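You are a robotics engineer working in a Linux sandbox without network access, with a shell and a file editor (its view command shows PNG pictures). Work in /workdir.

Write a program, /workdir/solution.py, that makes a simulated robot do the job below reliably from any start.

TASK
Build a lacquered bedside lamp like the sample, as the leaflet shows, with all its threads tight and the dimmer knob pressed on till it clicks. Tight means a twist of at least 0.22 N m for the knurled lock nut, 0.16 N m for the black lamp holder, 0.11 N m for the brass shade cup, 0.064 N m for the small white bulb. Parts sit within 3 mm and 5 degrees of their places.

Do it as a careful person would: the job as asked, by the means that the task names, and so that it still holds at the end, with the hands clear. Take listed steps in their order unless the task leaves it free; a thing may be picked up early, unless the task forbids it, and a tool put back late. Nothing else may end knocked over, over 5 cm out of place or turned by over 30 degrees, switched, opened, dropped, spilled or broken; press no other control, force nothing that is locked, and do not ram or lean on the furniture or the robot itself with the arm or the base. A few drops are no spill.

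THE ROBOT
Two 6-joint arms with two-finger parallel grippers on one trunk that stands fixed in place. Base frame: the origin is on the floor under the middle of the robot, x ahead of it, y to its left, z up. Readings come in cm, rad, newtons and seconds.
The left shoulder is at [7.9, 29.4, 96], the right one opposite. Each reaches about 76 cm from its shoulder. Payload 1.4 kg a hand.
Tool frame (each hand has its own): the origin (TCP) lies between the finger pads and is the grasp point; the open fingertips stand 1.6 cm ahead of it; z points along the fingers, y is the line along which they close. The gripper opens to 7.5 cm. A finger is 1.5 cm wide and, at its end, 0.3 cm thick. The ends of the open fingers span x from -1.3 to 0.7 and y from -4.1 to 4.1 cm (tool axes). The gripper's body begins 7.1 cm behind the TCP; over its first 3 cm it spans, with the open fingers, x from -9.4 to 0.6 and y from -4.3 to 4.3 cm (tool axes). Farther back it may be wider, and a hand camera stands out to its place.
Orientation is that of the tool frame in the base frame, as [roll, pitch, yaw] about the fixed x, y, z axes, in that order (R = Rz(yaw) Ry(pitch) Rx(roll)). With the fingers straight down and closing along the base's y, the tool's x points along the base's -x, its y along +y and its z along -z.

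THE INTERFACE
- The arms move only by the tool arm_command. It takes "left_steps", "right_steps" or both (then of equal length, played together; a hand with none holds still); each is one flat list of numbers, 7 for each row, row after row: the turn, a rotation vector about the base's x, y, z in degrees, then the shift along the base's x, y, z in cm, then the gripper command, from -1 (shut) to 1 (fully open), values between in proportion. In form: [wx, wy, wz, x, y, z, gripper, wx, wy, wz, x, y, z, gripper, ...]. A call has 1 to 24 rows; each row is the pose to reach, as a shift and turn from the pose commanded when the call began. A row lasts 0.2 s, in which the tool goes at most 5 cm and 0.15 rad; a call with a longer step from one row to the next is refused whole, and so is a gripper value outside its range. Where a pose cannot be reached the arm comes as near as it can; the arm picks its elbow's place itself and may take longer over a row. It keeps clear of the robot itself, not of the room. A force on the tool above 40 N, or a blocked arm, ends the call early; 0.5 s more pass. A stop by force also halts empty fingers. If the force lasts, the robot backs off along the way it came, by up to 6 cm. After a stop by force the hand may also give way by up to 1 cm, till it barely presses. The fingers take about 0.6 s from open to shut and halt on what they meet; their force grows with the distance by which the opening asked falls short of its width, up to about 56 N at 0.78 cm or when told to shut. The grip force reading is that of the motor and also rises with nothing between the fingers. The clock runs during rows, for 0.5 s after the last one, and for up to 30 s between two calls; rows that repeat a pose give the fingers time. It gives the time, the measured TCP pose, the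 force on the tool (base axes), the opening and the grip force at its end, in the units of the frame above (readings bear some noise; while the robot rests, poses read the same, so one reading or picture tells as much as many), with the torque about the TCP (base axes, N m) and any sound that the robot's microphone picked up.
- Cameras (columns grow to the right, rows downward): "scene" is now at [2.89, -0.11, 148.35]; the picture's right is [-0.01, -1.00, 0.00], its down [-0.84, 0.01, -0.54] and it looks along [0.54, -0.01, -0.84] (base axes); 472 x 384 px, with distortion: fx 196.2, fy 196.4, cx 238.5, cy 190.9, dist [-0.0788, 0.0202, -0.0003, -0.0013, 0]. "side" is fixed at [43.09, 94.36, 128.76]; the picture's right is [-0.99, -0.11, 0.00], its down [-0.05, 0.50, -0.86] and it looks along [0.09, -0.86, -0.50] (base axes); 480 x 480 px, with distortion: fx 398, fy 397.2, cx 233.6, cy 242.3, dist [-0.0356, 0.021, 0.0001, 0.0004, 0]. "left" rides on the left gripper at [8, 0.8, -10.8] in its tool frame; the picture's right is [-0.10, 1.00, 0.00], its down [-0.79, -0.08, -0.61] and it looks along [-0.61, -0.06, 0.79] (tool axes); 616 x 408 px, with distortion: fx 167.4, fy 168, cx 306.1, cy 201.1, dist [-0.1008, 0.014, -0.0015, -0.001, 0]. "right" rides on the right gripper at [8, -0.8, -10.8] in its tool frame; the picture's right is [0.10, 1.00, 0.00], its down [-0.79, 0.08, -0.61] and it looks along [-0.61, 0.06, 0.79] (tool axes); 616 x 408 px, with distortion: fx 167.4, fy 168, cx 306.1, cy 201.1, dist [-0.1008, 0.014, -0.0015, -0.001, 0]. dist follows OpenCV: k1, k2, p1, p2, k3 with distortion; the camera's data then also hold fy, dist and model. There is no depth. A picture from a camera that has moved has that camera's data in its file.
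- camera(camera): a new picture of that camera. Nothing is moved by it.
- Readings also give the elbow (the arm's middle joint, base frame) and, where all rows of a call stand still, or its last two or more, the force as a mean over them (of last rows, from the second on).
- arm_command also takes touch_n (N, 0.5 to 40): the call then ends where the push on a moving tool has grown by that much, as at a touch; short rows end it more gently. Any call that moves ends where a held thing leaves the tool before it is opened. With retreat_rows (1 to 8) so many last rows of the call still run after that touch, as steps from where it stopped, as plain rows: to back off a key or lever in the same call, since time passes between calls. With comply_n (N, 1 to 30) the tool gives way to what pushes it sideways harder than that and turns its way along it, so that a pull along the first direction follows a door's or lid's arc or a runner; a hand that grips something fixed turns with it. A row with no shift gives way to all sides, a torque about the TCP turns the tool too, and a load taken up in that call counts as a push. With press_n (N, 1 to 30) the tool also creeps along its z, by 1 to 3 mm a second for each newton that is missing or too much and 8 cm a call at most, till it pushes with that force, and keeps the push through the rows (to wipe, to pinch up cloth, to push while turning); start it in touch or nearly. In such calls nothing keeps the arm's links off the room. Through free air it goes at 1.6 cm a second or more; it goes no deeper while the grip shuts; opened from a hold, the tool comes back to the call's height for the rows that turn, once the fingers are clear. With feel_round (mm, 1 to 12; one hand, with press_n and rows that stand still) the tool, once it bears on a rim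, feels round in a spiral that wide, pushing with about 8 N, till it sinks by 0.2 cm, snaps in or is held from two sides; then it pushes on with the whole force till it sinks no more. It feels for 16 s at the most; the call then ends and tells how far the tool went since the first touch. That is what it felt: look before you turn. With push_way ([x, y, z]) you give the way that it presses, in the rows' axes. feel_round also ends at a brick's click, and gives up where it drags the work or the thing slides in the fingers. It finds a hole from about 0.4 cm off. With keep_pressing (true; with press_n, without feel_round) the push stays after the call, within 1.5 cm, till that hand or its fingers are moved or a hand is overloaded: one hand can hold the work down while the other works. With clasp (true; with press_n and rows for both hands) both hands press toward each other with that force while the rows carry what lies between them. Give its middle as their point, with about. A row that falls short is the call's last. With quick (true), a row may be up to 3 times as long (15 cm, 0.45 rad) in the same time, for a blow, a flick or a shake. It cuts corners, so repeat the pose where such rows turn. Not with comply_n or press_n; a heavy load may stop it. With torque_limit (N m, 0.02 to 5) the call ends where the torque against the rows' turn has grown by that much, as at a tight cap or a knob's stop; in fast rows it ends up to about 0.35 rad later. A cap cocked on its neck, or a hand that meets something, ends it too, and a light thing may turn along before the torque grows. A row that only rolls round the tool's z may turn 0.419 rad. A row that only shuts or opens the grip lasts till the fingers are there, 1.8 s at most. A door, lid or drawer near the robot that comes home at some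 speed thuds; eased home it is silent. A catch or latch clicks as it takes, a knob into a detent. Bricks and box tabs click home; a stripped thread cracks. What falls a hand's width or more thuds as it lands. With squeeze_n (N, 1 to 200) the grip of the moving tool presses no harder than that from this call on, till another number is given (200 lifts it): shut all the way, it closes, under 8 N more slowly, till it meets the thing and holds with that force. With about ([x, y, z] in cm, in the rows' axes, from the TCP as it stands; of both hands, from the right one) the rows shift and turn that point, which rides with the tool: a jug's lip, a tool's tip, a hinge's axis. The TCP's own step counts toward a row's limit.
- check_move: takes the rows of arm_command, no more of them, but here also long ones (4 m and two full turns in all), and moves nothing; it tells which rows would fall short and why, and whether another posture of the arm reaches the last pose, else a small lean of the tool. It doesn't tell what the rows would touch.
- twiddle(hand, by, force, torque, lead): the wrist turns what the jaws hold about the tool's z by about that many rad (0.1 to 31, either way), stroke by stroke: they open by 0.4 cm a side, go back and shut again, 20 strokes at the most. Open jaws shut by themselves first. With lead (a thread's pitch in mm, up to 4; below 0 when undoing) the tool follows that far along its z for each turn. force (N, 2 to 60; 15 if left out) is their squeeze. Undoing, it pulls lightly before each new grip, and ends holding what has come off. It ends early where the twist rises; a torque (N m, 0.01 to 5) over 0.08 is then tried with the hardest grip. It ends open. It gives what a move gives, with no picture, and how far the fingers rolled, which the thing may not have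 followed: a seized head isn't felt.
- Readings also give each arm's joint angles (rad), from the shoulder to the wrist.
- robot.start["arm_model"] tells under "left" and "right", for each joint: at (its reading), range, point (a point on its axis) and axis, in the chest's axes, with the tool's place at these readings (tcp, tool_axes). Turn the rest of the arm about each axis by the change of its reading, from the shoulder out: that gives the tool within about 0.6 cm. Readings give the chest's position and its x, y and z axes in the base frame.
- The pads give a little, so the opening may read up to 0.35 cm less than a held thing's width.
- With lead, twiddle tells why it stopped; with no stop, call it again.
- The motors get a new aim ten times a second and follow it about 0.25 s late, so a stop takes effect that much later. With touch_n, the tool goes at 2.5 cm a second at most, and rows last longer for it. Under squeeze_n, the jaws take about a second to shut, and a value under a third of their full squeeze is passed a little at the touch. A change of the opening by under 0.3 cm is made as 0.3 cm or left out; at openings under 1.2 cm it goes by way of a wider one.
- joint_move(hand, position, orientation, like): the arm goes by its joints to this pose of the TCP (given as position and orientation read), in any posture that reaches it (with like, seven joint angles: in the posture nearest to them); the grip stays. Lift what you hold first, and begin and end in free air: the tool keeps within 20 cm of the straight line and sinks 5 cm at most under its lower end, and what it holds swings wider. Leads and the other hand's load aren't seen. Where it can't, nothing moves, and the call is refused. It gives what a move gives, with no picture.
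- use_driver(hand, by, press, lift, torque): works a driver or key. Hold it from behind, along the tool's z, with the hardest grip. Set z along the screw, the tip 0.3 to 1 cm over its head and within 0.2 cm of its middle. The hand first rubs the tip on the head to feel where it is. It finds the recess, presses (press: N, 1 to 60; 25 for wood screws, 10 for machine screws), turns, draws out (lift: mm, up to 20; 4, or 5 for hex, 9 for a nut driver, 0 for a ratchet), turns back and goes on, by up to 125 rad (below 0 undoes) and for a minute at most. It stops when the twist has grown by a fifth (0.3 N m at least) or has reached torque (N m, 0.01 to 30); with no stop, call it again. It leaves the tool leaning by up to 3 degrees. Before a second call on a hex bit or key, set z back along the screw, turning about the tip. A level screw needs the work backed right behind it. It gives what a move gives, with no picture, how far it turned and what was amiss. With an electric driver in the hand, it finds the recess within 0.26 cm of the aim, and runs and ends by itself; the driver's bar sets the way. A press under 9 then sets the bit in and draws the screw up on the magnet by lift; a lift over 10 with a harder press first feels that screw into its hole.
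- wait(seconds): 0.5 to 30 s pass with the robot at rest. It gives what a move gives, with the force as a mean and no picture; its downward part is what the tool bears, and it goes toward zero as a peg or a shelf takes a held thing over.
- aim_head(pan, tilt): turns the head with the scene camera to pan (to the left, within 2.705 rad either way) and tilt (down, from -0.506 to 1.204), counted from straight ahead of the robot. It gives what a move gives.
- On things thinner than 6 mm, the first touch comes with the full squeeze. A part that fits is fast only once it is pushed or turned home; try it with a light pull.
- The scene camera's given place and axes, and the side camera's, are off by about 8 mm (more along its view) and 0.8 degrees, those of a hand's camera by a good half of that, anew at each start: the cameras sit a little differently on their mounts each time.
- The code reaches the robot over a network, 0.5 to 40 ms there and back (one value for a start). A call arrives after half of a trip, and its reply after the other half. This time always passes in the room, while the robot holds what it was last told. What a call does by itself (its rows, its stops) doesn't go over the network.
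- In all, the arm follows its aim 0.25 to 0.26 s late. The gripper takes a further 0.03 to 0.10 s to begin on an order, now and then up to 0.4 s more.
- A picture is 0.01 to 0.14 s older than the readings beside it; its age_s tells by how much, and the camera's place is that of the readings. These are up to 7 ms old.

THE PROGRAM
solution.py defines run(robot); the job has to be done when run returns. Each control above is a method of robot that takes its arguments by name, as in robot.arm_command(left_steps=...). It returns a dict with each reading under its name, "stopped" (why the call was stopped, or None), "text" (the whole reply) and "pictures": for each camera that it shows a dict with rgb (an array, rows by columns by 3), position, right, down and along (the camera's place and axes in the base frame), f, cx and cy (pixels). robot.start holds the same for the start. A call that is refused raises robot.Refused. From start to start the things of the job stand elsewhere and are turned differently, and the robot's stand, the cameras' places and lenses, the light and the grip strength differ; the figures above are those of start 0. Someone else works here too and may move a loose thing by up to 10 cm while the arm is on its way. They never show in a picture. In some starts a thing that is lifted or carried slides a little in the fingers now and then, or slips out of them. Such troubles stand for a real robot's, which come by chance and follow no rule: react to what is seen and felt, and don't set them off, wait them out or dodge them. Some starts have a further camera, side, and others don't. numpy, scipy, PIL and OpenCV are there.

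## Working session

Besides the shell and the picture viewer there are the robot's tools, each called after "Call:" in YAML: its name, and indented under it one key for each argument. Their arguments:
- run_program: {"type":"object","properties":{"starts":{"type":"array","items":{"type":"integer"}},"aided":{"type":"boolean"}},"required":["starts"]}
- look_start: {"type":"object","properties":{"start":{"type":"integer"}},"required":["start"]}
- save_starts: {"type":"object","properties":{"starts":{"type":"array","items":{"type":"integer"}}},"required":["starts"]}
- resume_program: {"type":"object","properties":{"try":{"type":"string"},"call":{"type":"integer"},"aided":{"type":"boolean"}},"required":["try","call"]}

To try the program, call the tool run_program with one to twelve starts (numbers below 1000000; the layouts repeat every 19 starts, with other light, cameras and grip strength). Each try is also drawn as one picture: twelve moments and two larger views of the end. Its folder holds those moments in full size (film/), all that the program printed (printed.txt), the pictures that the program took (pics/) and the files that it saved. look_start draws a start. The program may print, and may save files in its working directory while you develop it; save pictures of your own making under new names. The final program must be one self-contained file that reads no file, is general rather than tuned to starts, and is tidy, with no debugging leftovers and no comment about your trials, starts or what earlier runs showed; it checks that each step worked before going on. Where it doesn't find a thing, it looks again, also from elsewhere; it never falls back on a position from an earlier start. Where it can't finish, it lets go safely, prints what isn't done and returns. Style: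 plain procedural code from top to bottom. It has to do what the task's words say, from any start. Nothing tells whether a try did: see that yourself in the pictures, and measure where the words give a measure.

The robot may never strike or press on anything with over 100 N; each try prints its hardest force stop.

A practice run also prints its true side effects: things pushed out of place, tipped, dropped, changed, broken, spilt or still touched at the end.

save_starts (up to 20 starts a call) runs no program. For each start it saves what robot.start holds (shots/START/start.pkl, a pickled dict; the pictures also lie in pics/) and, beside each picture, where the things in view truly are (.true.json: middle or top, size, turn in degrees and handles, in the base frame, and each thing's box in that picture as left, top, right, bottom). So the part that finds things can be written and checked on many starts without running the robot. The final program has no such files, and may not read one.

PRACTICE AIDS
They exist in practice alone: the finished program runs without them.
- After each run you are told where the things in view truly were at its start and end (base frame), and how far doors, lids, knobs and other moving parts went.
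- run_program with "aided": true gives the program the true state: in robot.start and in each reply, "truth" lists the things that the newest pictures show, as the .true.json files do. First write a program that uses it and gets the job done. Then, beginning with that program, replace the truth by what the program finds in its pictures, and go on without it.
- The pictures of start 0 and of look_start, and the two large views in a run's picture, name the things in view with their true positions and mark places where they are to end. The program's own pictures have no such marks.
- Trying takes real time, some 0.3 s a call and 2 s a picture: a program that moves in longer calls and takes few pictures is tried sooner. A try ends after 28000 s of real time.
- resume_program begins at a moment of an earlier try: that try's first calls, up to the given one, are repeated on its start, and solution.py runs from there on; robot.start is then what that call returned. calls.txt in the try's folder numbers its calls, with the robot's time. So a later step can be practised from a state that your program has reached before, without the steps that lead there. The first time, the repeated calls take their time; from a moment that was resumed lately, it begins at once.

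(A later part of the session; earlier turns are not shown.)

```bash
cd /workdir && cat src/50_pick.py
```

```text
# ---------------------------------------------------------------- looking

# Places of the left hand from which the table is looked over: x, y, z, tilt and heading.
VIEWS = [(36, 40, 97, 5, 5), (46, 36, 97, 20, -15), (46, 20, 98, 40, 15), (42, 9, 97, 20, -10), (33, 14, 97, 0, -45),
         (46, 28, 99, 45, -40), (22, 42, 99, 10, -15)]
# By how much a thing may have moved unseen: on the table, between the fingers, and as it was let go on the lamp.
SHIFT, SLIDE, TOPPLE = [1.0, 1.0, 0, 0, 0, 0], [0.4, 0, 0.4, 0, 0.15, 0], [0.3, 0.3, 0.3, 0.1, 0.1, 0]


def whim(size):
    """Nothing at the first try; later something by chance, so that a step is not tried twice in just the same way."""
    return np.multiply(size, STATE["chance"].uniform(-1, 1, np.shape(size))) * (STATE["retries"] > 0)


def photograph(camera):
    return develop(STATE["robot"].camera(camera=camera)["pictures"][camera], camera)


def look(cameras, suspects=(), spans=(4, 2.5, 1.5)):
    """Takes pictures and fits the belief to them. The suspects are things that may have moved, each with by how much."""
    forget_wobbles()
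    pictures = [photograph(camera) for camera in cameras]
    before = dict(BELIEF)
    adjust(pictures, spans)
    for thing, sigma in suspects:
        pose = follow_up(pictures, thing, sigma)
        if pose is not None:
            BELIEF.update(before)
            put(thing, pose, 0.3 * np.array(sigma), thing["on"])
            before = dict(BELIEF)
            adjust(pictures, spans)
    keep_pictures(pictures)  #D
    return pictures


def is_clear(hand, goal, room):
    return goal is not None and clearance(hand, goal, hand_points(hand, 7.5), obstacles()) > room


def survey():
    """Looks over the whole table with all cameras."""
    for hand in HANDS:
        park(hand)
    forget_wobbles()
    pictures = [photograph("scene")]
    for hand in HANDS:
        STATE["busy"], ARM[hand]["grip"] = hand, 1.0
        for view in VIEWS:
            goal = posture_for(hand, side_pose(hand, *(view + whim([3, 3, 0, 5, 10]))))
            if is_clear(hand, goal, 2.5):
                travel(hand, goal)
                pictures.append(photograph(hand))
        park(hand)
    (second_sight if STATE["calibrated"] else first_sight)(pictures)
    keep_pictures(pictures[:1], pictures)  #D


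def watch(hand, point):
    """Brings a hand to where its camera sees both a point on the lamp and the lamp's base, as near as there is room for it."""
    point = np.r_[point[:2], np.clip(point[2], TABLE + 8, TABLE + 25)]
    for back, swing in ((10, 15), (12, 15), (14, 25), (14, 0), (18, 35), (18, 0), (24, 45)):
        heading = shoulder_bearing(hand, point) - swing * side_of(hand)
        goal = posture_for(hand, hand_pose(point - back * level_way(heading) + 1.5 * UP, 40, heading))
        if is_clear(hand, goal, 1.0) and arms_gap(hand, goal) > 1.5:
            log("    watch", back, swing, arms_gap(hand, goal), level=2)  #D
            if np.abs(goal - ARM[hand]["motor"]).max() > 0.08:
                ARM[hand]["grip"] = 1.0
                travel(hand, goal)
                relax(hand)
            return


# ---------------------------------------------------------------- choosing a grip

# For each kind: the width between the fingers, and the height over its foot of its waist, where the fingers take it.
GRIPS = {"cone": (5.6, 0.35), "disc": (4.7, 0.42), "red bead": (4.0, 0.9), "green bead": (4.0, 0.9), "blue bead": (4.0, 0.9),
         "spacer": (2.5, 0.4), "vase": (5.3, 1.2), "neck": (3.6, 0.4), "nut": (2.9, 0.43), "holder": (3.0, 0.8),
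         "cup": (5.6, 0.8), "bulb": (2.65, 3.3), "shade": (4.9, 3.9), "crown": (5.5, 1.0), "knob": (1.9, 0.95)}
# The least and the best tilt of the tool for putting a thing on.
LEANS = {**dict.fromkeys(GRIPS, (20, 42)), "cone": (20, 50), "bulb": (47, 75), "shade": (24, 52), "crown": (24, 48), "knob": (45, 50)}
# How far a thing that no hand can well take is drawn back with the fingertips, and how hard they press on it.
RAKE_STROKE, RAKE_WEIGHT = 4, 4


def waist_of(thing):
    return apply(room_pose(thing)[0], GRIPS[thing["kind"]][1] * UP)


def top_of(thing):
    return points_of(thing, room_pose(thing)[0])[:, 2].max()


def grip_pose(thing, tilt, heading):
    """The tool frame in which the fingertips reach a little past a thing's waist, but the hand keeps above what it rests on.

    Only the farthest things are taken with the camera close to the table; there the fingertips just reach the waist."""
    waist, lowest = waist_of(thing), points_of(thing, room_pose(thing)[0])[:, 2].min()
    floor = TABLE if lowest < TABLE + 0.4 else lowest + 0.15 * (thing["on"] == "table")
    corner, middle = (0.7 if tilt > 0 else -0.5), 0.1 + 0.6 * np.tanh(tilt / 20)
    height = max(waist[2] - 0.6, floor + 0.13) + (corner - middle) * np.sin(np.radians(tilt))
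    ahead = np.interp(tilt, [-30, 0, 45, 65], [-0.1, 0, 0.1, 0.45]) * level_way(heading)
    tool = hand_pose([*(waist + ahead)[:2], height], tilt, heading) @ frame([-middle, 0, -1.6])
    return frame(max(0, 0.22 - body_height(tool)) * UP - 0.3 * is_flat(tool) * level_way(heading)) @ tool


def is_flat(tool):
    """Whether a hand leans so far that its camera is close to the table."""
    return apply(tool, BODY[2])[:, 2].min() < TABLE + 0.8


def body_height(tool):
    return apply(tool, np.vstack(BODY))[:, 2].min() - TABLE


def drawn_up(tool, height):
    """A frame that is higher, and a little drawn back to spare the arm's reach."""
    return frame(height * (UP - 0.25 * tool[:3, 2] * [1, 1, 0])) @ tool


def hover_pose(thing, tool):
    return drawn_up(tool, top_of(thing) - waist_of(thing)[2] + 3)


def held_frame(thing, tool):
    """A thing's frame in the tool's, once the jaws have shut on it and brought it square between them."""
    held, waist = np.linalg.inv(tool) @ room_pose(thing)[0], GRIPS[thing["kind"]][1] * UP
    middle, axis = apply(held, waist) * [1, 0, 1], held[:3, 2] * [1, 0, 1]
    axis /= np.linalg.norm(axis)
    held = frame(middle, np.c_[np.cross([0, 1, 0], axis), [0, 1, 0], axis]) @ frame(-waist)
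    return upside_down(thing["kind"], held) if thing["kind"] in EITHER_WAY_UP and axis.sum() > 0 else held


def lean_of(held):
    """The tilt of the tool at which a thing, held in that frame of the tool's, is upright."""
    return np.degrees(np.arctan2(-held[0, 2], -held[2, 2]))


def upright_pose(held, foot, heading):
    """The tool frame that holds a thing upright with its foot there."""
    rotation = hand_pose([0, 0, 0], lean_of(held), heading)[:3, :3]
    rotation = turn(np.cross(rotation @ held[:3, 2], UP)) @ rotation
    return frame(foot - rotation @ held[:3, 3], rotation)


def lamp_top():
    """The height of all that is built so far."""
    return max([ROD_TOP] + [pose_of(thing)[2, 3] + height_of(thing["kind"]) for thing in THINGS if thing["on"] == "base"])


def approach_pose(hand, thing, held):
    """The tool frame in which a held thing is upright a little over where it goes on."""
    if thing["kind"] == "knob":
        inward = heading_of(on_lamp(0) - pin_top())
        return upright_pose(held, pin_top() + 1.5 * UP, np.clip(shoulder_bearing(hand, pin_top()), inward - 30, inward + 30))
    return upright_pose(held, on_lamp(lamp_top() + 2), shoulder_bearing(hand, on_lamp(0)))


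def pin_top():
    return apply(room_pose(first("pin"))[0], height_of("pin") * UP)


def grip_options(thing):
    """The ways in which a hand may take a thing: a first cost, the lean that it gives, and hand, tilt, heading and opening.

    Ways cost more that are like those already tried in vain."""
    kind, waist, axis, options = thing["kind"], waist_of(thing), room_pose(thing)[0][:3, 2], []
    tried = [grip for place, *grip in thing["tried"] if np.linalg.norm(place - waist) < 2]
    for hand in HANDS:
        bearing = shoulder_bearing(hand, waist)
        bias = 0.3 * (hand != STATE["busy"]) + max(0, -bearing * side_of(hand) - 50) / 10 + whim(0.5)
        swings = np.arange(-96, 97, 12) if abs(axis[2]) > 0.9 else np.arange(-180, 180, 12)
        for heading in [*(bearing + swings), heading_of(axis), heading_of(-axis)]:
            skew, pitch = abs(axis @ level_way(heading + 90)), np.degrees(np.arctan2(axis @ level_way(heading), axis[2]))
            cost = bias + abs(wrapped(heading - bearing)) / 40 + 4 * skew + 8 * skew ** 2 + whim(0.4)
            width = GRIPS[kind][0] + 4 * skew ** 2
            for tilt in [*range(-42, 42, 4), *range(42, 56, 2), *range(56, 61)] if skew < 0.2 or kind == "bulb" else ():
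                lean = (tilt + pitch + 45) % 180 - 45 if kind in EITHER_WAY_UP else wrapped(tilt + pitch)
                again = sum(1.5 / (1 + ((tilt - old_tilt) / 12) ** 2 + (wrapped(heading - old_heading) / 25) ** 2)
                            for old_hand, old_tilt, old_heading in tried if old_hand == hand)
                options += [(cost + again + extra, lean, (hand, tilt, heading, min(width + slack, 7.5)))
                            for extra, slack in ((0, 1.8), (0.8, 1.0))]
    return options


def strain(q):
    """What it costs that an arm is nearly stretched out in this posture; endless if there is none."""
    return np.inf if q is None else 5 * max(0, 0.8 - q[2])


def access_cost(thing, cylinders, hand, tool, opening):
    """What it costs that an arm is stretched or close to other things with its tool at a thing; endless where it cannot be."""
    low = posture_for(hand, tool) if within_reach(hand, tool) else None
    if low is None:
        return np.inf
    points, hover = hand_points(hand, opening), hover_pose(thing, tool)
    gap = min(body_height(tool), clearance(hand, low, points, cylinders, 0), body_gap(hand, hover, points) + 0.5)
    if gap < -0.1 - 0.05 * STATE["retries"]:
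        return np.inf
    return 4 * max(0, 1.2 - gap) + 30 * max(0, 0.3 - gap) + strain(reach(hand, hover, low))


def grip_cost(thing, cylinders, hand, tilt, heading, opening):
    tool = grip_pose(thing, tilt, heading)
    deep_enough = apply(tool, FINGER)[:, 2].min() < waist_of(thing)[2] - 0.1
    return access_cost(thing, cylinders, hand, tool, opening) if deep_enough else np.inf


def cheapest(options, further_cost, limit):
    """The option that costs least, though under the limit, once its further cost is added; or None."""
    best = None
    for cost, option in sorted(options, key=lambda each: each[0]):
        if cost >= limit:
            break
        cost += further_cost(*option)
        if cost < limit:
            limit, best = cost, option
    STATE["cost"] = limit  #D
    return best


def plan_grip(thing):
    """The grip with which a thing can best be put on straight away, or None."""
    (least, best), cylinders = LEANS[thing["kind"]], obstacles([thing["name"]])

    def further_cost(hand, tilt, heading, opening):
        cost = grip_cost(thing, cylinders, hand, tilt, heading, opening)
        if cost < np.inf:
            tool = approach_pose(hand, thing, held_frame(thing, grip_pose(thing, tilt, heading)))
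            turned = turn_about(on_lamp(0), -np.radians(FLAT) * UP) @ tool if thing["kind"] in THREADS else tool
            cost += max(strain(posture_for(hand, tool)), strain(posture_for(hand, turned)))
            cost += abs(wrapped(heading_of(tool[:3, 1]) - 90 - shoulder_bearing(hand, tool[:3, 3]))) / 15
        return cost

    return cheapest([(cost + abs(lean - best) / 10, grip) for cost, lean, grip in grip_options(thing) if least < lean < 96],
                    further_cost, 5)


def free_spots(thing, hand):
    """Places on the table with room around them and handy for that hand, the best first."""
    cylinders, shoulder = obstacles([thing["name"]]), apply(ARM[hand]["chest"], ARM[hand]["point"][0])
    spots = np.array([[x, y, TABLE] for x in range(36, 55, 3) for y in range(-42, 43, 3)])
    gaps = np.array([room_around(spot, cylinders) for spot in spots])
    costs = np.abs(np.linalg.norm((spots - shoulder)[:, :2], axis=1) - 39) / 4 - np.minimum(gaps, 9) + whim(np.ones(len(spots)))
    return [spots[k] for k in np.argsort(costs) if gaps[k] > radius_of(thing["kind"]) + 2][:8]


def setting_pose(thing, held, spot, tilt, heading):
    """The tool frame in which a held thing is over a spot and it or the hand all but touches the table."""
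    tool = hand_pose(spot, tilt, heading)
    lowest = min(points_of(thing, tool @ held)[:, 2].min(), apply(tool, FINGER)[:, 2].min())
    shift = (spot - apply(tool @ held, GRIPS[thing["kind"]][1] * UP)) * [1, 1, 0]
    return frame(shift + max(TABLE + 0.1 - lowest, 0.7 - body_height(tool)) * UP) @ tool


def resting_tilt(thing, lean):
    """The tilt of the tool at which a thing held with this lean would rest on the table: upright, or on its side for the bulb."""
    return lean - 90 * np.sign(lean) * (thing["kind"] == "bulb")


def plan_setting(thing, hand, held):
    """The tool frame in which a hand can best set a held thing down, so that it is handy next time; or None."""
    lean, cylinders, options = lean_of(held), obstacles([thing["name"]]), []
    level, points, spots = resting_tilt(thing, lean), hand_points(hand, GRIPS[thing["kind"]][0] + 1.4), free_spots(thing, hand)
    for tilt in {np.clip(level, -64, 80), *range(-64, 81, 8)}:
        drop = points_of(thing, setting_pose(thing, held, TABLE * UP, tilt, 0) @ held)[:, 2].min() - TABLE
        for rank, spot in enumerate(spots):
            for swing in range(-120, 121, 30):
                awkward = abs(wrapped(swing + 180 * (lean < 0))) / 30 if thing["kind"] == "bulb" else abs(swing) / 60
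                options.append((abs(level - tilt) / 8 + drop + awkward + rank / 8, (spot, tilt, shoulder_bearing(hand, spot) + swing)))

    def further_cost(*setting):
        tool = setting_pose(thing, held, *setting)
        low = posture_for(hand, tool) if within_reach(hand, tool) else None
        return strain(reach(hand, drawn_up(tool, 4), low)) if low is not None and clearance(hand, low, points, cylinders, 0) > 1 else np.inf

    setting = cheapest(options, further_cost, 20)
    log("  setting", thing["name"], hand, "lean", lean, setting, STATE["cost"])  #D
    return setting and setting_pose(thing, held, *setting)


def plan_shift(thing, leave_out=()):
    """The grip with which a thing can best be taken and set down elsewhere, or None."""
    cylinders, options = obstacles([thing["name"], *leave_out]), []
    for cost, lean, grip in grip_options(thing):
        level = resting_tilt(thing, lean)
        handy = abs(level) / 20 + 2 * (lean < 0) if thing["kind"] == "bulb" else abs(level - np.clip(level, -40, 52)) / 4
        options.append((cost + handy + abs(grip[1] - 20) / 100, grip))
    return cheapest(options, lambda *grip: grip_cost(thing, cylinders, *grip), 40)


def raking_pose(thing, tilt, heading):
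    """The tool frame in which the shut fingertips are just over the middle of a thing's top."""
    return hand_pose([*waist_of(thing)[:2], top_of(thing) + 0.25], tilt, heading) @ frame([-0.7, 0, -1.6])


def plan_rake(thing):
    """The hand, tilt and heading with which a low thing can best be drawn back over the table, or None."""
    cylinders = obstacles([thing["name"]])
    if thing["on"] != "table" or top_of(thing) > TABLE + 2.2:
        return None

    def further_cost(hand, tilt, heading):
        tool, stroke = raking_pose(thing, tilt, heading), -RAKE_STROKE * level_way(heading)
        if min(room_around(waist_of(thing) + share * stroke, cylinders) for share in (0.4, 0.7, 1)) < radius_of(thing["kind"]):
            return np.inf
        return sum(access_cost(thing, cylinders, hand, pose, 0) for pose in (tool, frame(stroke) @ tool))

    return cheapest([(abs(swing) / 40 + abs(tilt - 45) / 50 + whim(0.4), (hand, tilt, shoulder_bearing(hand, waist_of(thing)) + swing))
                     for hand in HANDS for swing in range(-60, 61, 12) for tilt in range(20, 64, 2)], further_cost, 20)


# ---------------------------------------------------------------- picking up and setting down

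def come_down(hand, goal):
    """Brings the tool from just above into a frame, along the shoulder's arc.

    A flat hand gets the last bit of reach from the elbow: the wrist would put its camera on the table."""
    arm, above = ARM[hand], frame(0.7 * arc_up(hand, goal[:3, 3])) @ goal
    for _ in range(4 * is_flat(goal)):
        target = reach(hand, above, arm["motor"])
        if target is not None and np.linalg.norm((above - tool_now(hand))[:3, 3]) > 0.17:
            send(hand, [arm["command"] + 0.7 * (target - arm["motor"])] * 3)
        log("    down", (above - tool_now(hand))[:3, 3], target is not None and (target - arm["motor"]) * 1000, arm["motor"][2], level=2)  #D
    settle(hand, np.zeros(3), above[:3, 3], 0.2, 0.3)
    settle(hand, np.zeros(3), goal[:3, 3], 0.17, 0.15)


def check_bulb(hand, bulb):
    """Finds the lying bulb afresh from close by, unless the view is too flat for it to stand out from the table."""
    pose, near = pose_of(bulb), waist_of(bulb)
    lose(bulb)
    picture, = look([hand], spans=(7, 4, 2.5, 1.5))
    sight = picture["pose"][:3, 3] - near
    if sight[2] > 0.62 * np.linalg.norm(sight):
        pose, picture["known"] = find_bulb([picture], near), known_outlines(picture)
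        if pose is None:
            raise Trouble("the bulb is not where it was")
        pose = fit_outline([picture], "bulb", pose, np.diag([1, 1, 0, 0, 0, 0.3]), (5, 4, 3, 2, 1.5))[1]
    log("  bulb", STATE["bulb score"], near, (apply(pose, 3.6 * UP), heading_of(pose[:3, 2])), sight)  #D
    put(bulb, pose, [0] * 6)


def check_place(hand, thing):
    """Looks at a thing from close by, to see that it is still there and just where."""
    loosen(thing["name"], [0.1, 0.1, 0, 0, 0, 0])
    picture, = look([hand], [(thing, SHIFT)], (7, 4, 2.5, 1.5))
    pose = room_pose(thing)[0]
    fit = fit_outline([picture], thing["kind"], pose, np.zeros((6, 6)), (1.5,))[0]
    hidden = covered(outlines(picture, thing["kind"], pose)[0][1], [line for _, line in picture["known"]], 2.0).mean()
    log("  hover", picture["match"].get(thing["name"]), fit, hidden, value(thing["name"])[:2], shows_colour([picture], thing["kind"], pose))  #D
    if hidden < 0.6 and fit < 0.15:
        lose(thing)
        raise Trouble(f"the {thing['kind']} is not where it was")


def grips(hand, thing):
    """Whether the shut fingers have the thing between them. The lying bulb may also be taken by its ends."""
    spare = 3.5 if thing["kind"] == "bulb" and thing["on"] != "base" else 0.5
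    return -0.4 < ARM[hand]["width"] - GRIPS[thing["kind"]][0] < spare


def take_hold(hand, thing, squeeze):
    set_jaws(hand, 0, squeeze_n=squeeze)
    if not grips(hand, thing):
        log("  width", ARM[hand]["width"], level=0)  #D
        lose(thing)
        raise Trouble(f"the fingers did not shut on the {thing['kind']}")


def lift(hand, thing):
    """Lifts the held thing straight up, off the table or clear of the lamp."""
    pose, tool = room_pose(thing)[0], tool_now(hand)
    glide(hand, raised(tool, max(on_lamp(lamp_top() + 1.5)[2] - pose[2, 3], 0.5)) if off_axis(pose) < 2 else drawn_up(tool, 4))


def pick(thing, hand, tilt, heading, opening):
    """Takes a thing and lifts it. Tells whether it did; not if the thing is found to lie otherwise than thought."""
    pose = room_pose(thing)[0]
    STATE["busy"], ARM[hand]["grip"] = hand, grip_for(opening)
    log("  pick", thing["name"], hand, tilt, heading - shoulder_bearing(hand, pose[:3, 3]), opening, STATE["cost"], pose[:3, 3], pose[:3, 2])  #D
    thing["tried"].append((waist_of(thing), hand, tilt, heading))
    travel(hand, posture_for(hand, hover_pose(thing, grip_pose(thing, tilt, heading))))
    (check_bulb if (thing["kind"], thing["on"]) == ("bulb", "table") else check_place)(hand, thing)
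    change = np.linalg.inv(pose) @ room_pose(thing)[0]
    turned, shifted = np.linalg.norm(change[:2, 2]), np.linalg.norm(waist_of(thing) - thing["tried"][-1][0])
    if abs(pose[2, 2]) < 0.5:
        heading += wrapped(heading_of(room_pose(thing)[0][:3, 2]) - heading_of(pose[:3, 2]))
    if change[2, 2] < 0.93 or shifted > 2:
        return False
    if (turned > 0.1 or shifted > 0.5) and grip_cost(thing, obstacles([thing["name"]]), hand, tilt, heading, opening) == np.inf:
        return False
    glide(hand, drawn_up(grip_pose(thing, tilt, heading), 0.7))
    look([hand], [(thing, SHIFT)] * (thing["kind"] != "bulb"))
    log("  low", DEV["last"]["match"].get(thing["name"]), value(thing["name"])[:2])  #D
    come_down(hand, grip_pose(thing, tilt, heading))
    take_hold(hand, thing, 25 if thing["kind"] in ("bulb", "shade") else 40)
    sigma = [0.1, 0.05, 0.1, 0.005, 0.01, 0.005] if abs(pose[2, 2]) > 0.99 else [0.2, 0.15, 0.2, 0.04, 0.03, 0.04]
    put(thing, held_frame(thing, tool_now(hand)), sigma, hand)
    log("  gripped", ARM[hand]["width"], STATE["reply"][hand + "_gripper_force"], pose_of(thing)[:3, 3], pose_of(thing)[:3, 2])  #D
    lift(hand, thing)
    look([hand])
    log("  lifted", DEV["last"]["match"].get(thing["name"]), ARM[hand]["width"], value(thing["name"]))  #D
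    return True


def set_down(hand, thing):
    """Sets a held thing down on a free spot of the table. One that is let go aslant has to be looked for again."""
    tool = plan_setting(thing, hand, pose_of(thing))
    if tool is None:
        raise Trouble(f"there is no place to set the {thing['kind']} down")
    travel(hand, posture_for(hand, drawn_up(tool, 4)))
    glide(hand, raised(tool, 0.7))
    come_down(hand, tool)
    pose, waist = room_pose(thing)[0], waist_of(thing)
    set_jaws(hand, ARM[hand]["width"] + 1.4)
    if thing["kind"] == "bulb":
        put(thing, lying_bulb(waist, np.radians(heading_of(-pose[:3, 2]))), [0] * 6)
    elif pose[2, 2] > 0.95 and pose[2, 3] < TABLE + 1.5:
        put(thing, frame([*pose[:2, 3], TABLE]), [0.2, 0.2, 0, 0, 0, 0])
    else:
        lose(thing)
    glide(hand, drawn_up(tool_now(hand), 4))


def rake(thing, hand, tilt, heading):
    """Draws a thing back over the table under the shut fingertips, and looks where it has got to."""
    STATE["busy"], ARM[hand]["grip"] = hand, -1.0
    log("  rake", thing["name"], hand, tilt, heading - shoulder_bearing(hand, waist_of(thing)), STATE["cost"], waist_of(thing), level=0)  #D
    travel(hand, posture_for(hand, hover_pose(thing, raking_pose(thing, tilt, heading))))
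    check_place(hand, thing)
    tool = raking_pose(thing, tilt, heading)
    glide(hand, drawn_up(tool, 0.7))
    come_down(hand, tool)
    bear_down(hand, RAKE_WEIGHT)
    log("  bears", (tool_now(hand) - tool)[:3, 3], body_height(tool_now(hand)), STATE["reply"][hand + "_force"])  #D
    lose(thing)
    trace(hand, [frame(-share * RAKE_STROKE * level_way(heading)) @ tool for share in eased(14)], RAKE_WEIGHT)
    log("  raked", (tool_now(hand) - tool)[:3, 3], body_height(tool_now(hand)), STATE["reply"][hand + "_force"])  #D
    keep_pictures([photograph(hand)])  #D
    glide(hand, drawn_up(tool_now(hand), 4))
    survey()


def in_the_way(thing):
    """The neighbour that keeps the hands from a thing, and the grip with which it can be shifted."""
    loose = [each for each in placed_things() if each["level"] and each["on"] == "table" and each is not thing]
    for neighbour in sorted(loose, key=lambda each: np.linalg.norm(waist_of(each) - waist_of(thing)))[:4]:
        grip = plan_shift(thing, [neighbour["name"]]) and plan_shift(neighbour)
        if grip:
            return neighbour, grip
    raise Trouble(f"no hand can take the {thing['kind']}")


def fetch(thing):
    """Gets a thing into a hand that can put it on, by way of a handier place on the table if need be. Gives that hand."""
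    for attempt in range(7):
        if thing["anchor"] is None:
            raise Trouble(f"the {thing['kind']} is not to be seen")
        direct = plan_grip(thing)
        grip = direct or plan_shift(thing)
        if attempt == 0 and (not grip or is_flat(grip_pose(thing, *grip[1:3]))) and (stroke := plan_rake(thing)):
            rake(thing, *stroke)
            continue
        taken, grip = (thing, grip) if grip else in_the_way(thing)
        if pick(taken, *grip):
            askew = taken["kind"] == "bulb" and ARM[grip[0]]["width"] > GRIPS["bulb"][0] + 0.15
            if direct and not askew:
                return grip[0]
            set_down(grip[0], taken)
            if taken["anchor"] is None:
                survey()
    raise Trouble(f"no hand gets a good hold of the {thing['kind']}")
```

```bash
cd /workdir && cat src/60_build.py
```

```text
# ---------------------------------------------------------------- putting on

# For the parts that do not just slip over the rod: the height of the rim that they go over or into, and how deep they are then in.
RIMS = {"nut": (ROD_TOP, 0.35), "holder": (ROD_TOP, 0.25), "cup": (HOLDER_TOP, 0.35), "bulb": (HOLDER_TOP, 0.35),
        "shade": (21.4, 0.4), "crown": (28.2, 0.4), "knob": (3.15, 0.2)}
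# For the threaded parts: their turns and pitch, and the twist that makes them tight.
THREADS = {"nut": (6, 0.15, 0.22), "holder": (3, 0.15, 0.16), "cup": (3, 0.2, 0.11), "bulb": (3, 0.267, 0.064)}


def rim_of(thing):
    """The middle of the rim that a thing goes over or into."""
    if thing["kind"] == "knob":
        return pin_top()
    if thing["kind"] == "crown":
        return apply(room_pose(first("shade"))[0], (RIMS["crown"][0] - first("shade")["level"]) * UP)
    return on_lamp(RIMS.get(thing["kind"], [ROD_TOP])[0])


def seat_of(thing):
    """The frame on the lamp's base in which a thing rests; a threaded one as far down as it has been turned."""
    turns, pitch = THREADS.get(thing["kind"], (0, 0))[:2]
    place = pose_of(first("pin"))[:2, 3] if thing["kind"] == "knob" else (0, 0)
    return frame([*place, thing["level"] + pitch * max(0, turns - thing.get("turned", 0) / 360)])


def put_on_lamp(thing):
    sigma = [0.08, 0.08, 0.1, 0.02, 0.02, 0] if thing["kind"] in ("shade", "crown") else [0.04, 0.04, 0.1, 0, 0, 0]
    put(thing, seat_of(thing), sigma, "base")


def is_seated(thing):
    if thing["on"] != "base":
        return False
    error = np.linalg.inv(seat_of(thing)) @ pose_of(thing)
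    return np.linalg.norm(error[:3, 3]) < 0.7 and error[2, 2] > np.cos(0.12)


def carry_over(hand, thing):
    """Carries the held thing to a little over where it goes on."""
    thing.update({"carried": True, "turned": 0, "firm turn": 0})
    above = approach_pose(hand, thing, pose_of(thing))
    if thing["kind"] == "knob":
        travel(hand, posture_for(hand, above @ frame([0, 0, -4])))
        glide(hand, above)
    else:
        travel(hand, posture_for(hand, above))


def line_up(hand, thing, offset):
    """Brings the held thing upright to where the shoulder can lower it into its rim, by the pictures of both hands."""
    base, above = first("base"), 0.7 * arc_up(hand, rim_of(thing))
    for _ in range(5):
        pose, goal = room_pose(thing)[0], rim_of(thing) + above
        if np.linalg.norm(goal - pose[:3, 3]) > 0.9 or pose[2, 2] < np.cos(0.035):
            glide(hand, upright_pose(pose_of(thing), goal, hand_heading(hand)))
        watch(other(hand), rim_of(thing))
        relax(hand)
        loosen(thing["name"], [0.05, 0.03, 0.05, 0, 0.003, 0])
        loosen(base["name"], [0.03, 0.03, 0, 0, 0, 0])
        pictures = look(HANDS, [(thing, SLIDE), (base, SHIFT)])
        pose, goal = room_pose(thing)[0], rim_of(thing) + above + offset
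        miss = np.linalg.norm((goal - pose[:3, 3])[:2])
        log("  over", *[p["match"].get(t["name"]) for p in pictures for t in (thing, base)], value(thing["name"]), on_lamp(0)[:2], miss, pose[:2, 2])  #D
        log("   absent", [shows_colour([p], thing["kind"], room_pose(base)[0] @ seat_of(thing)) for p in pictures], level=2)  #D
        if fit_of(pictures, base) < 0.3:
            raise Trouble("the lamp is not where it was")
        if pose[2, 2] < 0:
            raise Trouble(f"the {thing['kind']} is upside down")
        if pose[2, 2] > np.cos(0.045) and settle(hand, pose_of(thing)[:3, 3], goal, 0.05, 0.35) and miss < 0.4:
            return


def comes_away(hand):
    """Pulls lightly upward, and tells whether the hand has risen. A thing that has taken its thread holds it back."""
    height = tool_now(hand)[2, 3]
    sink(hand, -1.7)
    log("  pulled", tool_now(hand)[2, 3] - height)  #D
    if tool_now(hand)[2, 3] - height > 0.65:
        return True
    relax(hand)
    return False


def set_over(hand, thing):
    """Lines the held thing up and lowers it till its foot is well under the rim; tries round about if it is held up."""
    depth = RIMS.get(thing["kind"], (ROD_TOP, 0.33))[1]
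    for attempt in range(9):
        line_up(hand, thing, 0.09 * np.sqrt(attempt) * level_way(137.5 * attempt))
        sink(hand, (room_pose(thing)[0][:3, 3] - rim_of(thing))[2] + depth + 0.5)
        for help_in in ("wiggle", "push", "wiggle", "push", None):
            sunk = rim_of(thing) - room_pose(thing)[0][:3, 3]
            log("  sunk", sunk, (ARM[hand]["command"] - ARM[hand]["motor"])[1] * 1000, probe(thing))  #D
            if sunk[2] > depth * (1 - 0.05 * attempt) and np.hypot(*sunk[:2]) < 0.6:
                return
            if help_in == "wiggle":
                wiggle(hand)
            elif help_in == "push" and sunk[2] > 0.1:
                sink(hand, 0.8)
        if not comes_away(hand) and thing["kind"] in THREADS:
            return
    raise Trouble(f"the {thing['kind']} does not go into its place")


def lower(hand, thing, height):
    """Takes the held thing down to a height on the lamp, if it is still above that, and sets it upright again."""
    foot = room_pose(thing)[0][:3, 3]
    foot[2] = min(foot[2], on_lamp(height)[2])
    glide(hand, upright_pose(pose_of(thing), foot, hand_heading(hand)), 0.35)


def bring_to_rest(hand, thing):
    """Lowers the held thing, with next to no force, till it rests on its seat."""
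    height = seat_of(thing)[2, 3]
    if room_pose(thing)[0][2, 3] > on_lamp(height + 0.5)[2]:
        lower(hand, thing, height + 0.35)
    for _ in range(3):
        sink(hand, np.clip(room_pose(thing)[0][2, 3] - on_lamp(height - 0.4)[2], 0.3, 1.0))
        log("  rest", on_lamp(height) - room_pose(thing)[0][:3, 3], room_pose(thing)[0][:2, 2], (ARM[hand]["command"] - ARM[hand]["motor"])[1] * 1000, probe(thing))  #D
        if room_pose(thing)[0][2, 3] < on_lamp(height + 0.12)[2]:
            return


def set_on(thing):
    """Sets a part into the rim under it, or slips it down the rod as far as the hand can go."""
    hand = fetch(thing)
    carry_over(hand, thing)
    set_over(hand, thing)
    if thing["kind"] in RIMS:
        bring_to_rest(hand, thing)
    else:
        tool = tool_now(hand)
        lower(hand, thing, max(thing["level"] + 0.15, ROD_TOP + 1.5 - 7.1 / max(-tool[2, 2], 0.6), ROD_TOP + 8.5 - body_height(tool)))
    set_jaws(hand, GRIPS[thing["kind"]][0] + 1.4)
    put_on_lamp(thing)
    back_off(hand)


def check_seated(thing):
    """Looks whether a part that has been let go on the lamp is there, and the shade or the crown whether it stands straight."""
    watch(other(STATE["busy"]), rim_of(thing))
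    loosen(first("base")["name"], [0.05, 0.05, 0, 0, 0, 0])
    pictures = look(HANDS, [(thing, TOPPLE)] * (thing["kind"] in RIMS))
    shares = [shows_colour([picture], thing["kind"], room_pose(thing)[0]) for picture in pictures]
    log("  placed", thing["name"], [p["match"].get(thing["name"]) for p in pictures], shares, value(thing["name"]), on_lamp(0)[:2], true(thing["kind"].split()[-1]) if DEV.get("probe") else "")  #D
    if max(shares) < 0.3:
        lose(thing)
        raise Trouble(f"the {thing['kind']} is not to be seen on the lamp")
    if not is_seated(thing):
        raise Trouble(f"the {thing['kind']} sits crooked")


# ---------------------------------------------------------------- threads

# Parts are turned by swinging the hand round the lamp, up to 54 degrees either way. It takes hold on their flats, 36 degrees apart.
SWING, FLAT = 54, 36
# For tightening: the squeeze, the weight that keeps the whole lamp from turning along, the twist to spare, and the longest firm turn.
# The nut gets most to spare, as part of its twist goes into rubbing on the stack under it.
TIGHTENING = {"nut": (60, 10, 0.25, 66), "holder": (45, 0, 0.12, 15), "cup": (22, 0, 0.12, 15), "bulb": (22, 0, 0.12, 15)}


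def ramp(angle, pace):
    """The angles, row by row, of a turn that starts and ends gently."""
    count = int(abs(angle) / pace) + 3
    speeds = np.minimum(np.minimum(np.arange(1, count + 1) / 2, np.arange(count, 0, -1) / 3), 1)
    return angle * np.cumsum(speeds) / speeds.sum()


def turning_pose(hand, thing, angle):
    """The tool frame for turning a thing on the lamp, at an angle from the shoulder's bearing."""
    return grip_pose(thing, 68, shoulder_bearing(hand, on_lamp(0)) + angle)


def stand_by(hand):
    """Brings a hand to where it sees the lamp's base and is out of the way of the other one's strokes."""
    for angle, tilt in ((75, 15), (68, 25), (60, 35), (50, 35)):
        heading = -angle * side_of(hand)
        goal = posture_for(hand, hand_pose(on_lamp(21) - 24 * level_way(heading), tilt, heading))
        if is_clear(hand, goal, 1.0):
            break
    travel(hand, goal)
    relax(hand)
    look([hand])


def follow_lamp(hand):
    """Looks with a hand that stands by whether the lamp has shifted."""
    loosen(first("base")["name"], [0.1, 0.1, 0, 0, 0, 0])
    look([hand], [(first("base"), SHIFT)])


def swing_open(hand, thing, angles):
    """Takes the open hand round a thing on the lamp through those angles."""
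    ARM[hand]["grip"] = grip_for(GRIPS[thing["kind"]][0] + 2)
    trace(hand, [frame(STATE["miss"]) @ turning_pose(hand, thing, angle) for angle in angles])


def swing_back(hand, thing, angle):
    """Swings the open hand to where a stroke begins, and learns by how much it misses that place."""
    now = hand_heading(hand) - shoulder_bearing(hand, on_lamp(0))
    swing_open(hand, thing, now + ramp(angle - now, 7.8))
    STATE["miss"] = np.clip(STATE["miss"] + 0.6 * (turning_pose(hand, thing, angle) - tool_now(hand))[:3, 3], -0.4, 0.4)
    follow_lamp(other(hand))
    log("    lamp", DEV["last"]["match"].get(first("base")["name"]), on_lamp(0)[:2], STATE["miss"], level=2)  #D


def turn_by(hand, start, angles, weight=0):
    """Turns the shut hand clockwise from a frame, about the lamp's axis, which then lies just between the jaws."""
    axis = apply(start, apply(np.linalg.inv(start), on_lamp(0) + (start[2, 3] - TABLE) * UP) * [1, 0, 1])
    trace(hand, [turn_about(axis, -np.radians(angle) * UP) @ start for angle in angles], weight)


def note_turn(thing, angle):
    thing["turned"] += angle
    thing["anchor"] = seat_of(thing)


def twist_on_lamp(hand):
    """The torque about the lamp's axis that the arm's motors give, joint friction included."""
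    reply = STATE["reply"]
    return reply[hand + "_wrist_torque"][2] + np.cross(tool_now(hand)[:3, 3] - on_lamp(0), reply[hand + "_force"])[2] / 100


def try_pull(hand, thing, held):
    """Pulls lightly at a thing on the lamp. If it has not taken its thread, it comes away and is then held in that frame."""
    if comes_away(hand):
        put(thing, held, [0.1, 0.05, 0.1, 0.005, 0.02, 0.005], hand)
        lift(hand, thing)
    log("  after pull", probe(thing))  #D


def start_thread(hand, thing):
    """Sets the held thing on its thread and gives it a first turn."""
    carry_over(hand, thing)
    set_over(hand, thing)
    bring_to_rest(hand, thing)
    stand_by(other(hand))
    held = pose_of(thing)
    put_on_lamp(thing)
    note_turn(thing, FLAT)
    turn_by(hand, raised(tool_now(hand), -0.5), ramp(FLAT, 3))
    try_pull(hand, thing, held)


def take_again(thing):
    """Takes hold of a threaded thing that is on the lamp already and pulls at it. Gives the hand."""
    hand = min(HANDS, key=lambda each: abs(shoulder_bearing(each, on_lamp(0))) + whim(15))
    STATE["busy"], ARM[hand]["grip"] = hand, grip_for(GRIPS[thing["kind"]][0] + 2)
    stand_by(other(hand))
    travel(hand, posture_for(hand, turning_pose(hand, thing, 0) @ frame([0, 0, -6])))
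    follow_lamp(hand)
    glide(hand, turning_pose(hand, thing, 0))
    settle(hand, np.zeros(3), turning_pose(hand, thing, 0)[:3, 3], 0.2, 0.15)
    take_hold(hand, thing, 25)
    try_pull(hand, thing, held_frame(thing, tool_now(hand)))
    return hand


def run_down(hand, thing):
    """Screws a thing down in long strokes, with a light grip, to a little short of its seat."""
    readings = []
    while (left := 360 * THREADS[thing["kind"]][0] - FLAT - thing["turned"]) > 10:
        begin = SWING - (SWING + thing["turned"]) % FLAT
        angle = min(left, begin + SWING)
        swing_back(hand, thing, begin)
        take_hold(hand, thing, 12)
        note_turn(thing, angle)
        turn_by(hand, tool_now(hand), ramp(angle, 7.8))
        readings.append(twist_on_lamp(hand))
        log("   stroke", STATE["reply"]["t"], thing["turned"], on_lamp(0)[:2], ARM[hand]["width"], readings[-1], np.array(STATE["reply"][hand + "_force"]), probe(thing))  #D
        if readings[-1] > np.median(readings) + 0.15:
            return


def free_twist(hand, thing):
    """The twist that the arm's own friction takes as it turns by two flats, as a polynomial of the angle turned."""
    angles, readings = np.arange(8, 2 * FLAT + 1, 8), []
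    swing_back(hand, thing, FLAT)
    for angle in angles:
        swing_open(hand, thing, [FLAT - angle + 4, FLAT - angle])
        readings.append(twist_on_lamp(hand))
    log("   free", np.array(readings))  #D
    return np.polyfit(angles, readings, 2)


def tighten(hand, thing):
    """Turns a thing on in small steps till the twist is amply enough, or has been enough over a long turn."""
    need, (squeeze, weight, spare, longest) = THREADS[thing["kind"]][2], TIGHTENING[thing["kind"]]
    friction = free_twist(hand, thing)
    for _ in range(10):
        swing_back(hand, thing, FLAT)
        take_hold(hand, thing, squeeze)
        before = tool_now(hand)  #D
        bear_down(hand, weight)
        start, angle, readings, tight = tool_now(hand), 0, [0], False
        log("   bears", (start - before)[:3, 3], STATE["reply"][hand + "_force"], ARM[hand]["width"], STATE["reply"][hand + "_gripper_force"])  #D
        forces = []  #D
        while angle < 2 * FLAT and not tight:
            step = 3 if readings[-1] > 0.05 or thing["firm turn"] or angle % 6 else 6
            turn_by(hand, start, [angle + step / 2, angle + step], weight)
            note_turn(thing, step)
            angle += step
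            readings.append(twist_on_lamp(hand) - np.polyval(friction, angle))
            forces.append(STATE["reply"][hand + "_force"])  #D
            thing["firm turn"] += step * (min(readings[-2:]) > need + 0.06)
            tight = min(readings[-2:]) > need + spare or thing["firm turn"] > longest
        log("   forces", np.mean(forces, 0), np.std(forces, 0), (tool_now(hand) - before)[:3, 3], ARM[hand]["width"])  #D
        relax(hand)
        log("   tight" if tight else "   window", thing["name"], thing["turned"], angle, thing["firm turn"], np.array(readings[1:]), probe(thing), base_turn(), level=1 - tight)  #D
        if tight:
            return
    raise Trouble(f"the {thing['kind']} does not get tight")


def screw_on(thing):
    hand = take_again(thing) if thing["on"] == "base" else fetch(thing)
    for _ in range(4):
        if thing["on"] == hand:
            start_thread(hand, thing)
    if thing["on"] == hand:
        raise Trouble(f"the {thing['kind']} does not take its thread")
    STATE["miss"] = np.zeros(3)
    set_jaws(hand, GRIPS[thing["kind"]][0] + 2)
    glide(hand, turning_pose(hand, thing, hand_heading(hand) - shoulder_bearing(hand, on_lamp(0))))
    run_down(hand, thing)
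    tighten(hand, thing)
    note_turn(thing, 360)
    set_jaws(hand, GRIPS[thing["kind"]][0] + 2)
    back_off(hand)
    follow_lamp(other(hand))


# ---------------------------------------------------------------- the knob

def look_for_pin():
    """Finds the knob's pin on the base from several sides."""
    pictures, front = [], on_lamp(2.5, np.array([-4.7, 0, 0]))
    THINGS[:] = [thing for thing in THINGS if thing["kind"] != "pin"]
    forget_wobbles()
    for hand in HANDS:
        STATE["busy"], ARM[hand]["grip"] = hand, 1.0
        for back, rise, tilt, swing in np.array([(7, 7, 35, 0), (7, 3, 42, 15)]) + whim([1, 1, 3, 15]):
            heading = shoulder_bearing(hand, front) + swing * side_of(hand)
            goal = posture_for(hand, hand_pose(front - back * level_way(heading) + rise * UP, tilt, heading))
            if is_clear(hand, goal, 1.0):
                travel(hand, goal)
                pictures.append(photograph(hand))
    adjust(pictures)
    pose = find_pin(pictures)
    keep_pictures(pictures[-1:], pictures)  #D
    if pose is None:
        raise Trouble("the knob's pin is not to be seen")
    THINGS.append(dict(name="pin", kind="pin", level=0))
    put(first("pin"), pose, [0.07, 0.07, 0.03, 0, 0, 0], "base")


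def has_clicked():
    return "snap" in STATE["heard"] or "click" in STATE["heard"]


def press_home(hand):
    """Presses down with the fingertips, harder and harder, till something clicks."""
    start, per_newton = ARM[hand]["motor"], pushing(hand, 0.12 * level_way(hand_heading(hand)) - UP, [0.5, 0, 1.3])
    with contextlib.suppress(Trouble):
        for force in range(4, 35, 3):
            send(hand, [start + share * per_newton for share in (force - 1.5, force, force)])
            log("   press", force, STATE["reply"][hand + "_force"], apply(tool_now(hand), [0.7, 0, 1.6]) - pin_top(), ARM[hand]["width"], STATE["heard"])  #D
            if has_clicked():
                break
        send(hand, [start + share * per_newton for share in np.linspace(force, 0, 5)])


def fit_knob(knob):
    """Sets the knob on its pin and presses it home."""
    if first("pin") is None or knob["anchor"] is None or off_axis(room_pose(knob)[0]) > 7:
        look_for_pin()
    hand = fetch(knob)
    carry_over(hand, knob)
    STATE["heard"] = ""
    set_over(hand, knob)
    bring_to_rest(hand, knob)
    put_on_lamp(knob)
    for _ in range(3):
        take_hold(hand, knob, 55)
        press_home(hand)
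        set_jaws(hand, GRIPS["knob"][0] + 1.4)
        if has_clicked():
            back_off(hand)
            return
        glide(hand, raised(grip_pose(knob, 50, hand_heading(hand)), 0.3))
    lose(knob)
    raise Trouble("the knob does not click")


# ---------------------------------------------------------------- the job

def free_hand(hand):
    """Sets down what a hand holds, or else opens it and takes it a little away."""
    thing = held_thing(hand)
    if thing:
        set_jaws(hand, 0)
        if not grips(hand, thing):
            lose(thing)
        elif thing["kind"] in THREADS and off_axis(room_pose(thing)[0]) < 2 and not comes_away(hand):
            put_on_lamp(thing)
        else:
            lift(hand, thing)
            set_down(hand, thing)
            return
    set_jaws(hand, max(ARM[hand]["width"] + 2, 4))
    with contextlib.suppress(Trouble):
        if off_axis(tool_now(hand)) < 7:
            back_off(hand)
        else:
            glide(hand, drawn_up(tool_now(hand), 4))


def recover(thing):
    """Frees the working hand and looks where everything is. A part that was lost on its way may have slid into its place."""
    with contextlib.suppress(Trouble):
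        park(other(STATE["busy"]))
    free_hand(STATE["busy"])
    survey()
    if thing.get("carried") and thing["on"] == "table" and (thing["anchor"] is None or off_axis(pose_of(thing)) < 1):
        put_on_lamp(thing)


def find_everything():
    """Looks over the table till all things are found, three times at most."""
    for retries in range(3):
        STATE["retries"] = retries
        reset_belief()
        survey()
        log("missing", [thing["kind"] for thing in THINGS if thing["anchor"] is None], level=0)  #D
        if all(thing["anchor"] is not None for thing in THINGS):
            return
    if first("base")["anchor"] is None:
        raise Trouble("the lamp's base is not to be seen")


def build_in(thing):
    """Puts a part on the lamp and checks it; tries again where something goes wrong."""
    for retries in range(8):
        STATE["retries"] = retries
        try:
            if retries:
                recover(thing)
            if thing["kind"] in THREADS:
                screw_on(thing)
            elif thing["kind"] == "knob":
                fit_knob(thing)
            else:
                if not is_seated(thing):
                    set_on(thing)
                check_seated(thing)
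            return
        except Trouble as trouble:
            print(f"Trouble with the {thing['kind']}: {trouble}")
            log("TROUBLE", thing["name"], STATE["reply"]["t"], trouble, level=2)  #D
    raise Trouble(f"the {thing['kind']} could not be put on")


def run(robot):
    set_up_arms(robot)
    done = 0
    try:
        find_everything()
        for thing in THINGS[:len(PARTS)]:
            build_in(thing)
            checkpoint(thing["name"])  #D
            done += 1
        print("The lamp is built.")
    except Trouble as trouble:
        print(f"Stopped: {trouble}. Not done: {', '.join(kind for kind, _ in PARTS[done:])}.")
        with contextlib.suppress(Trouble):
            free_hand(STATE["busy"])
    for hand in HANDS:
        with contextlib.suppress(Trouble):
            park(hand)
```

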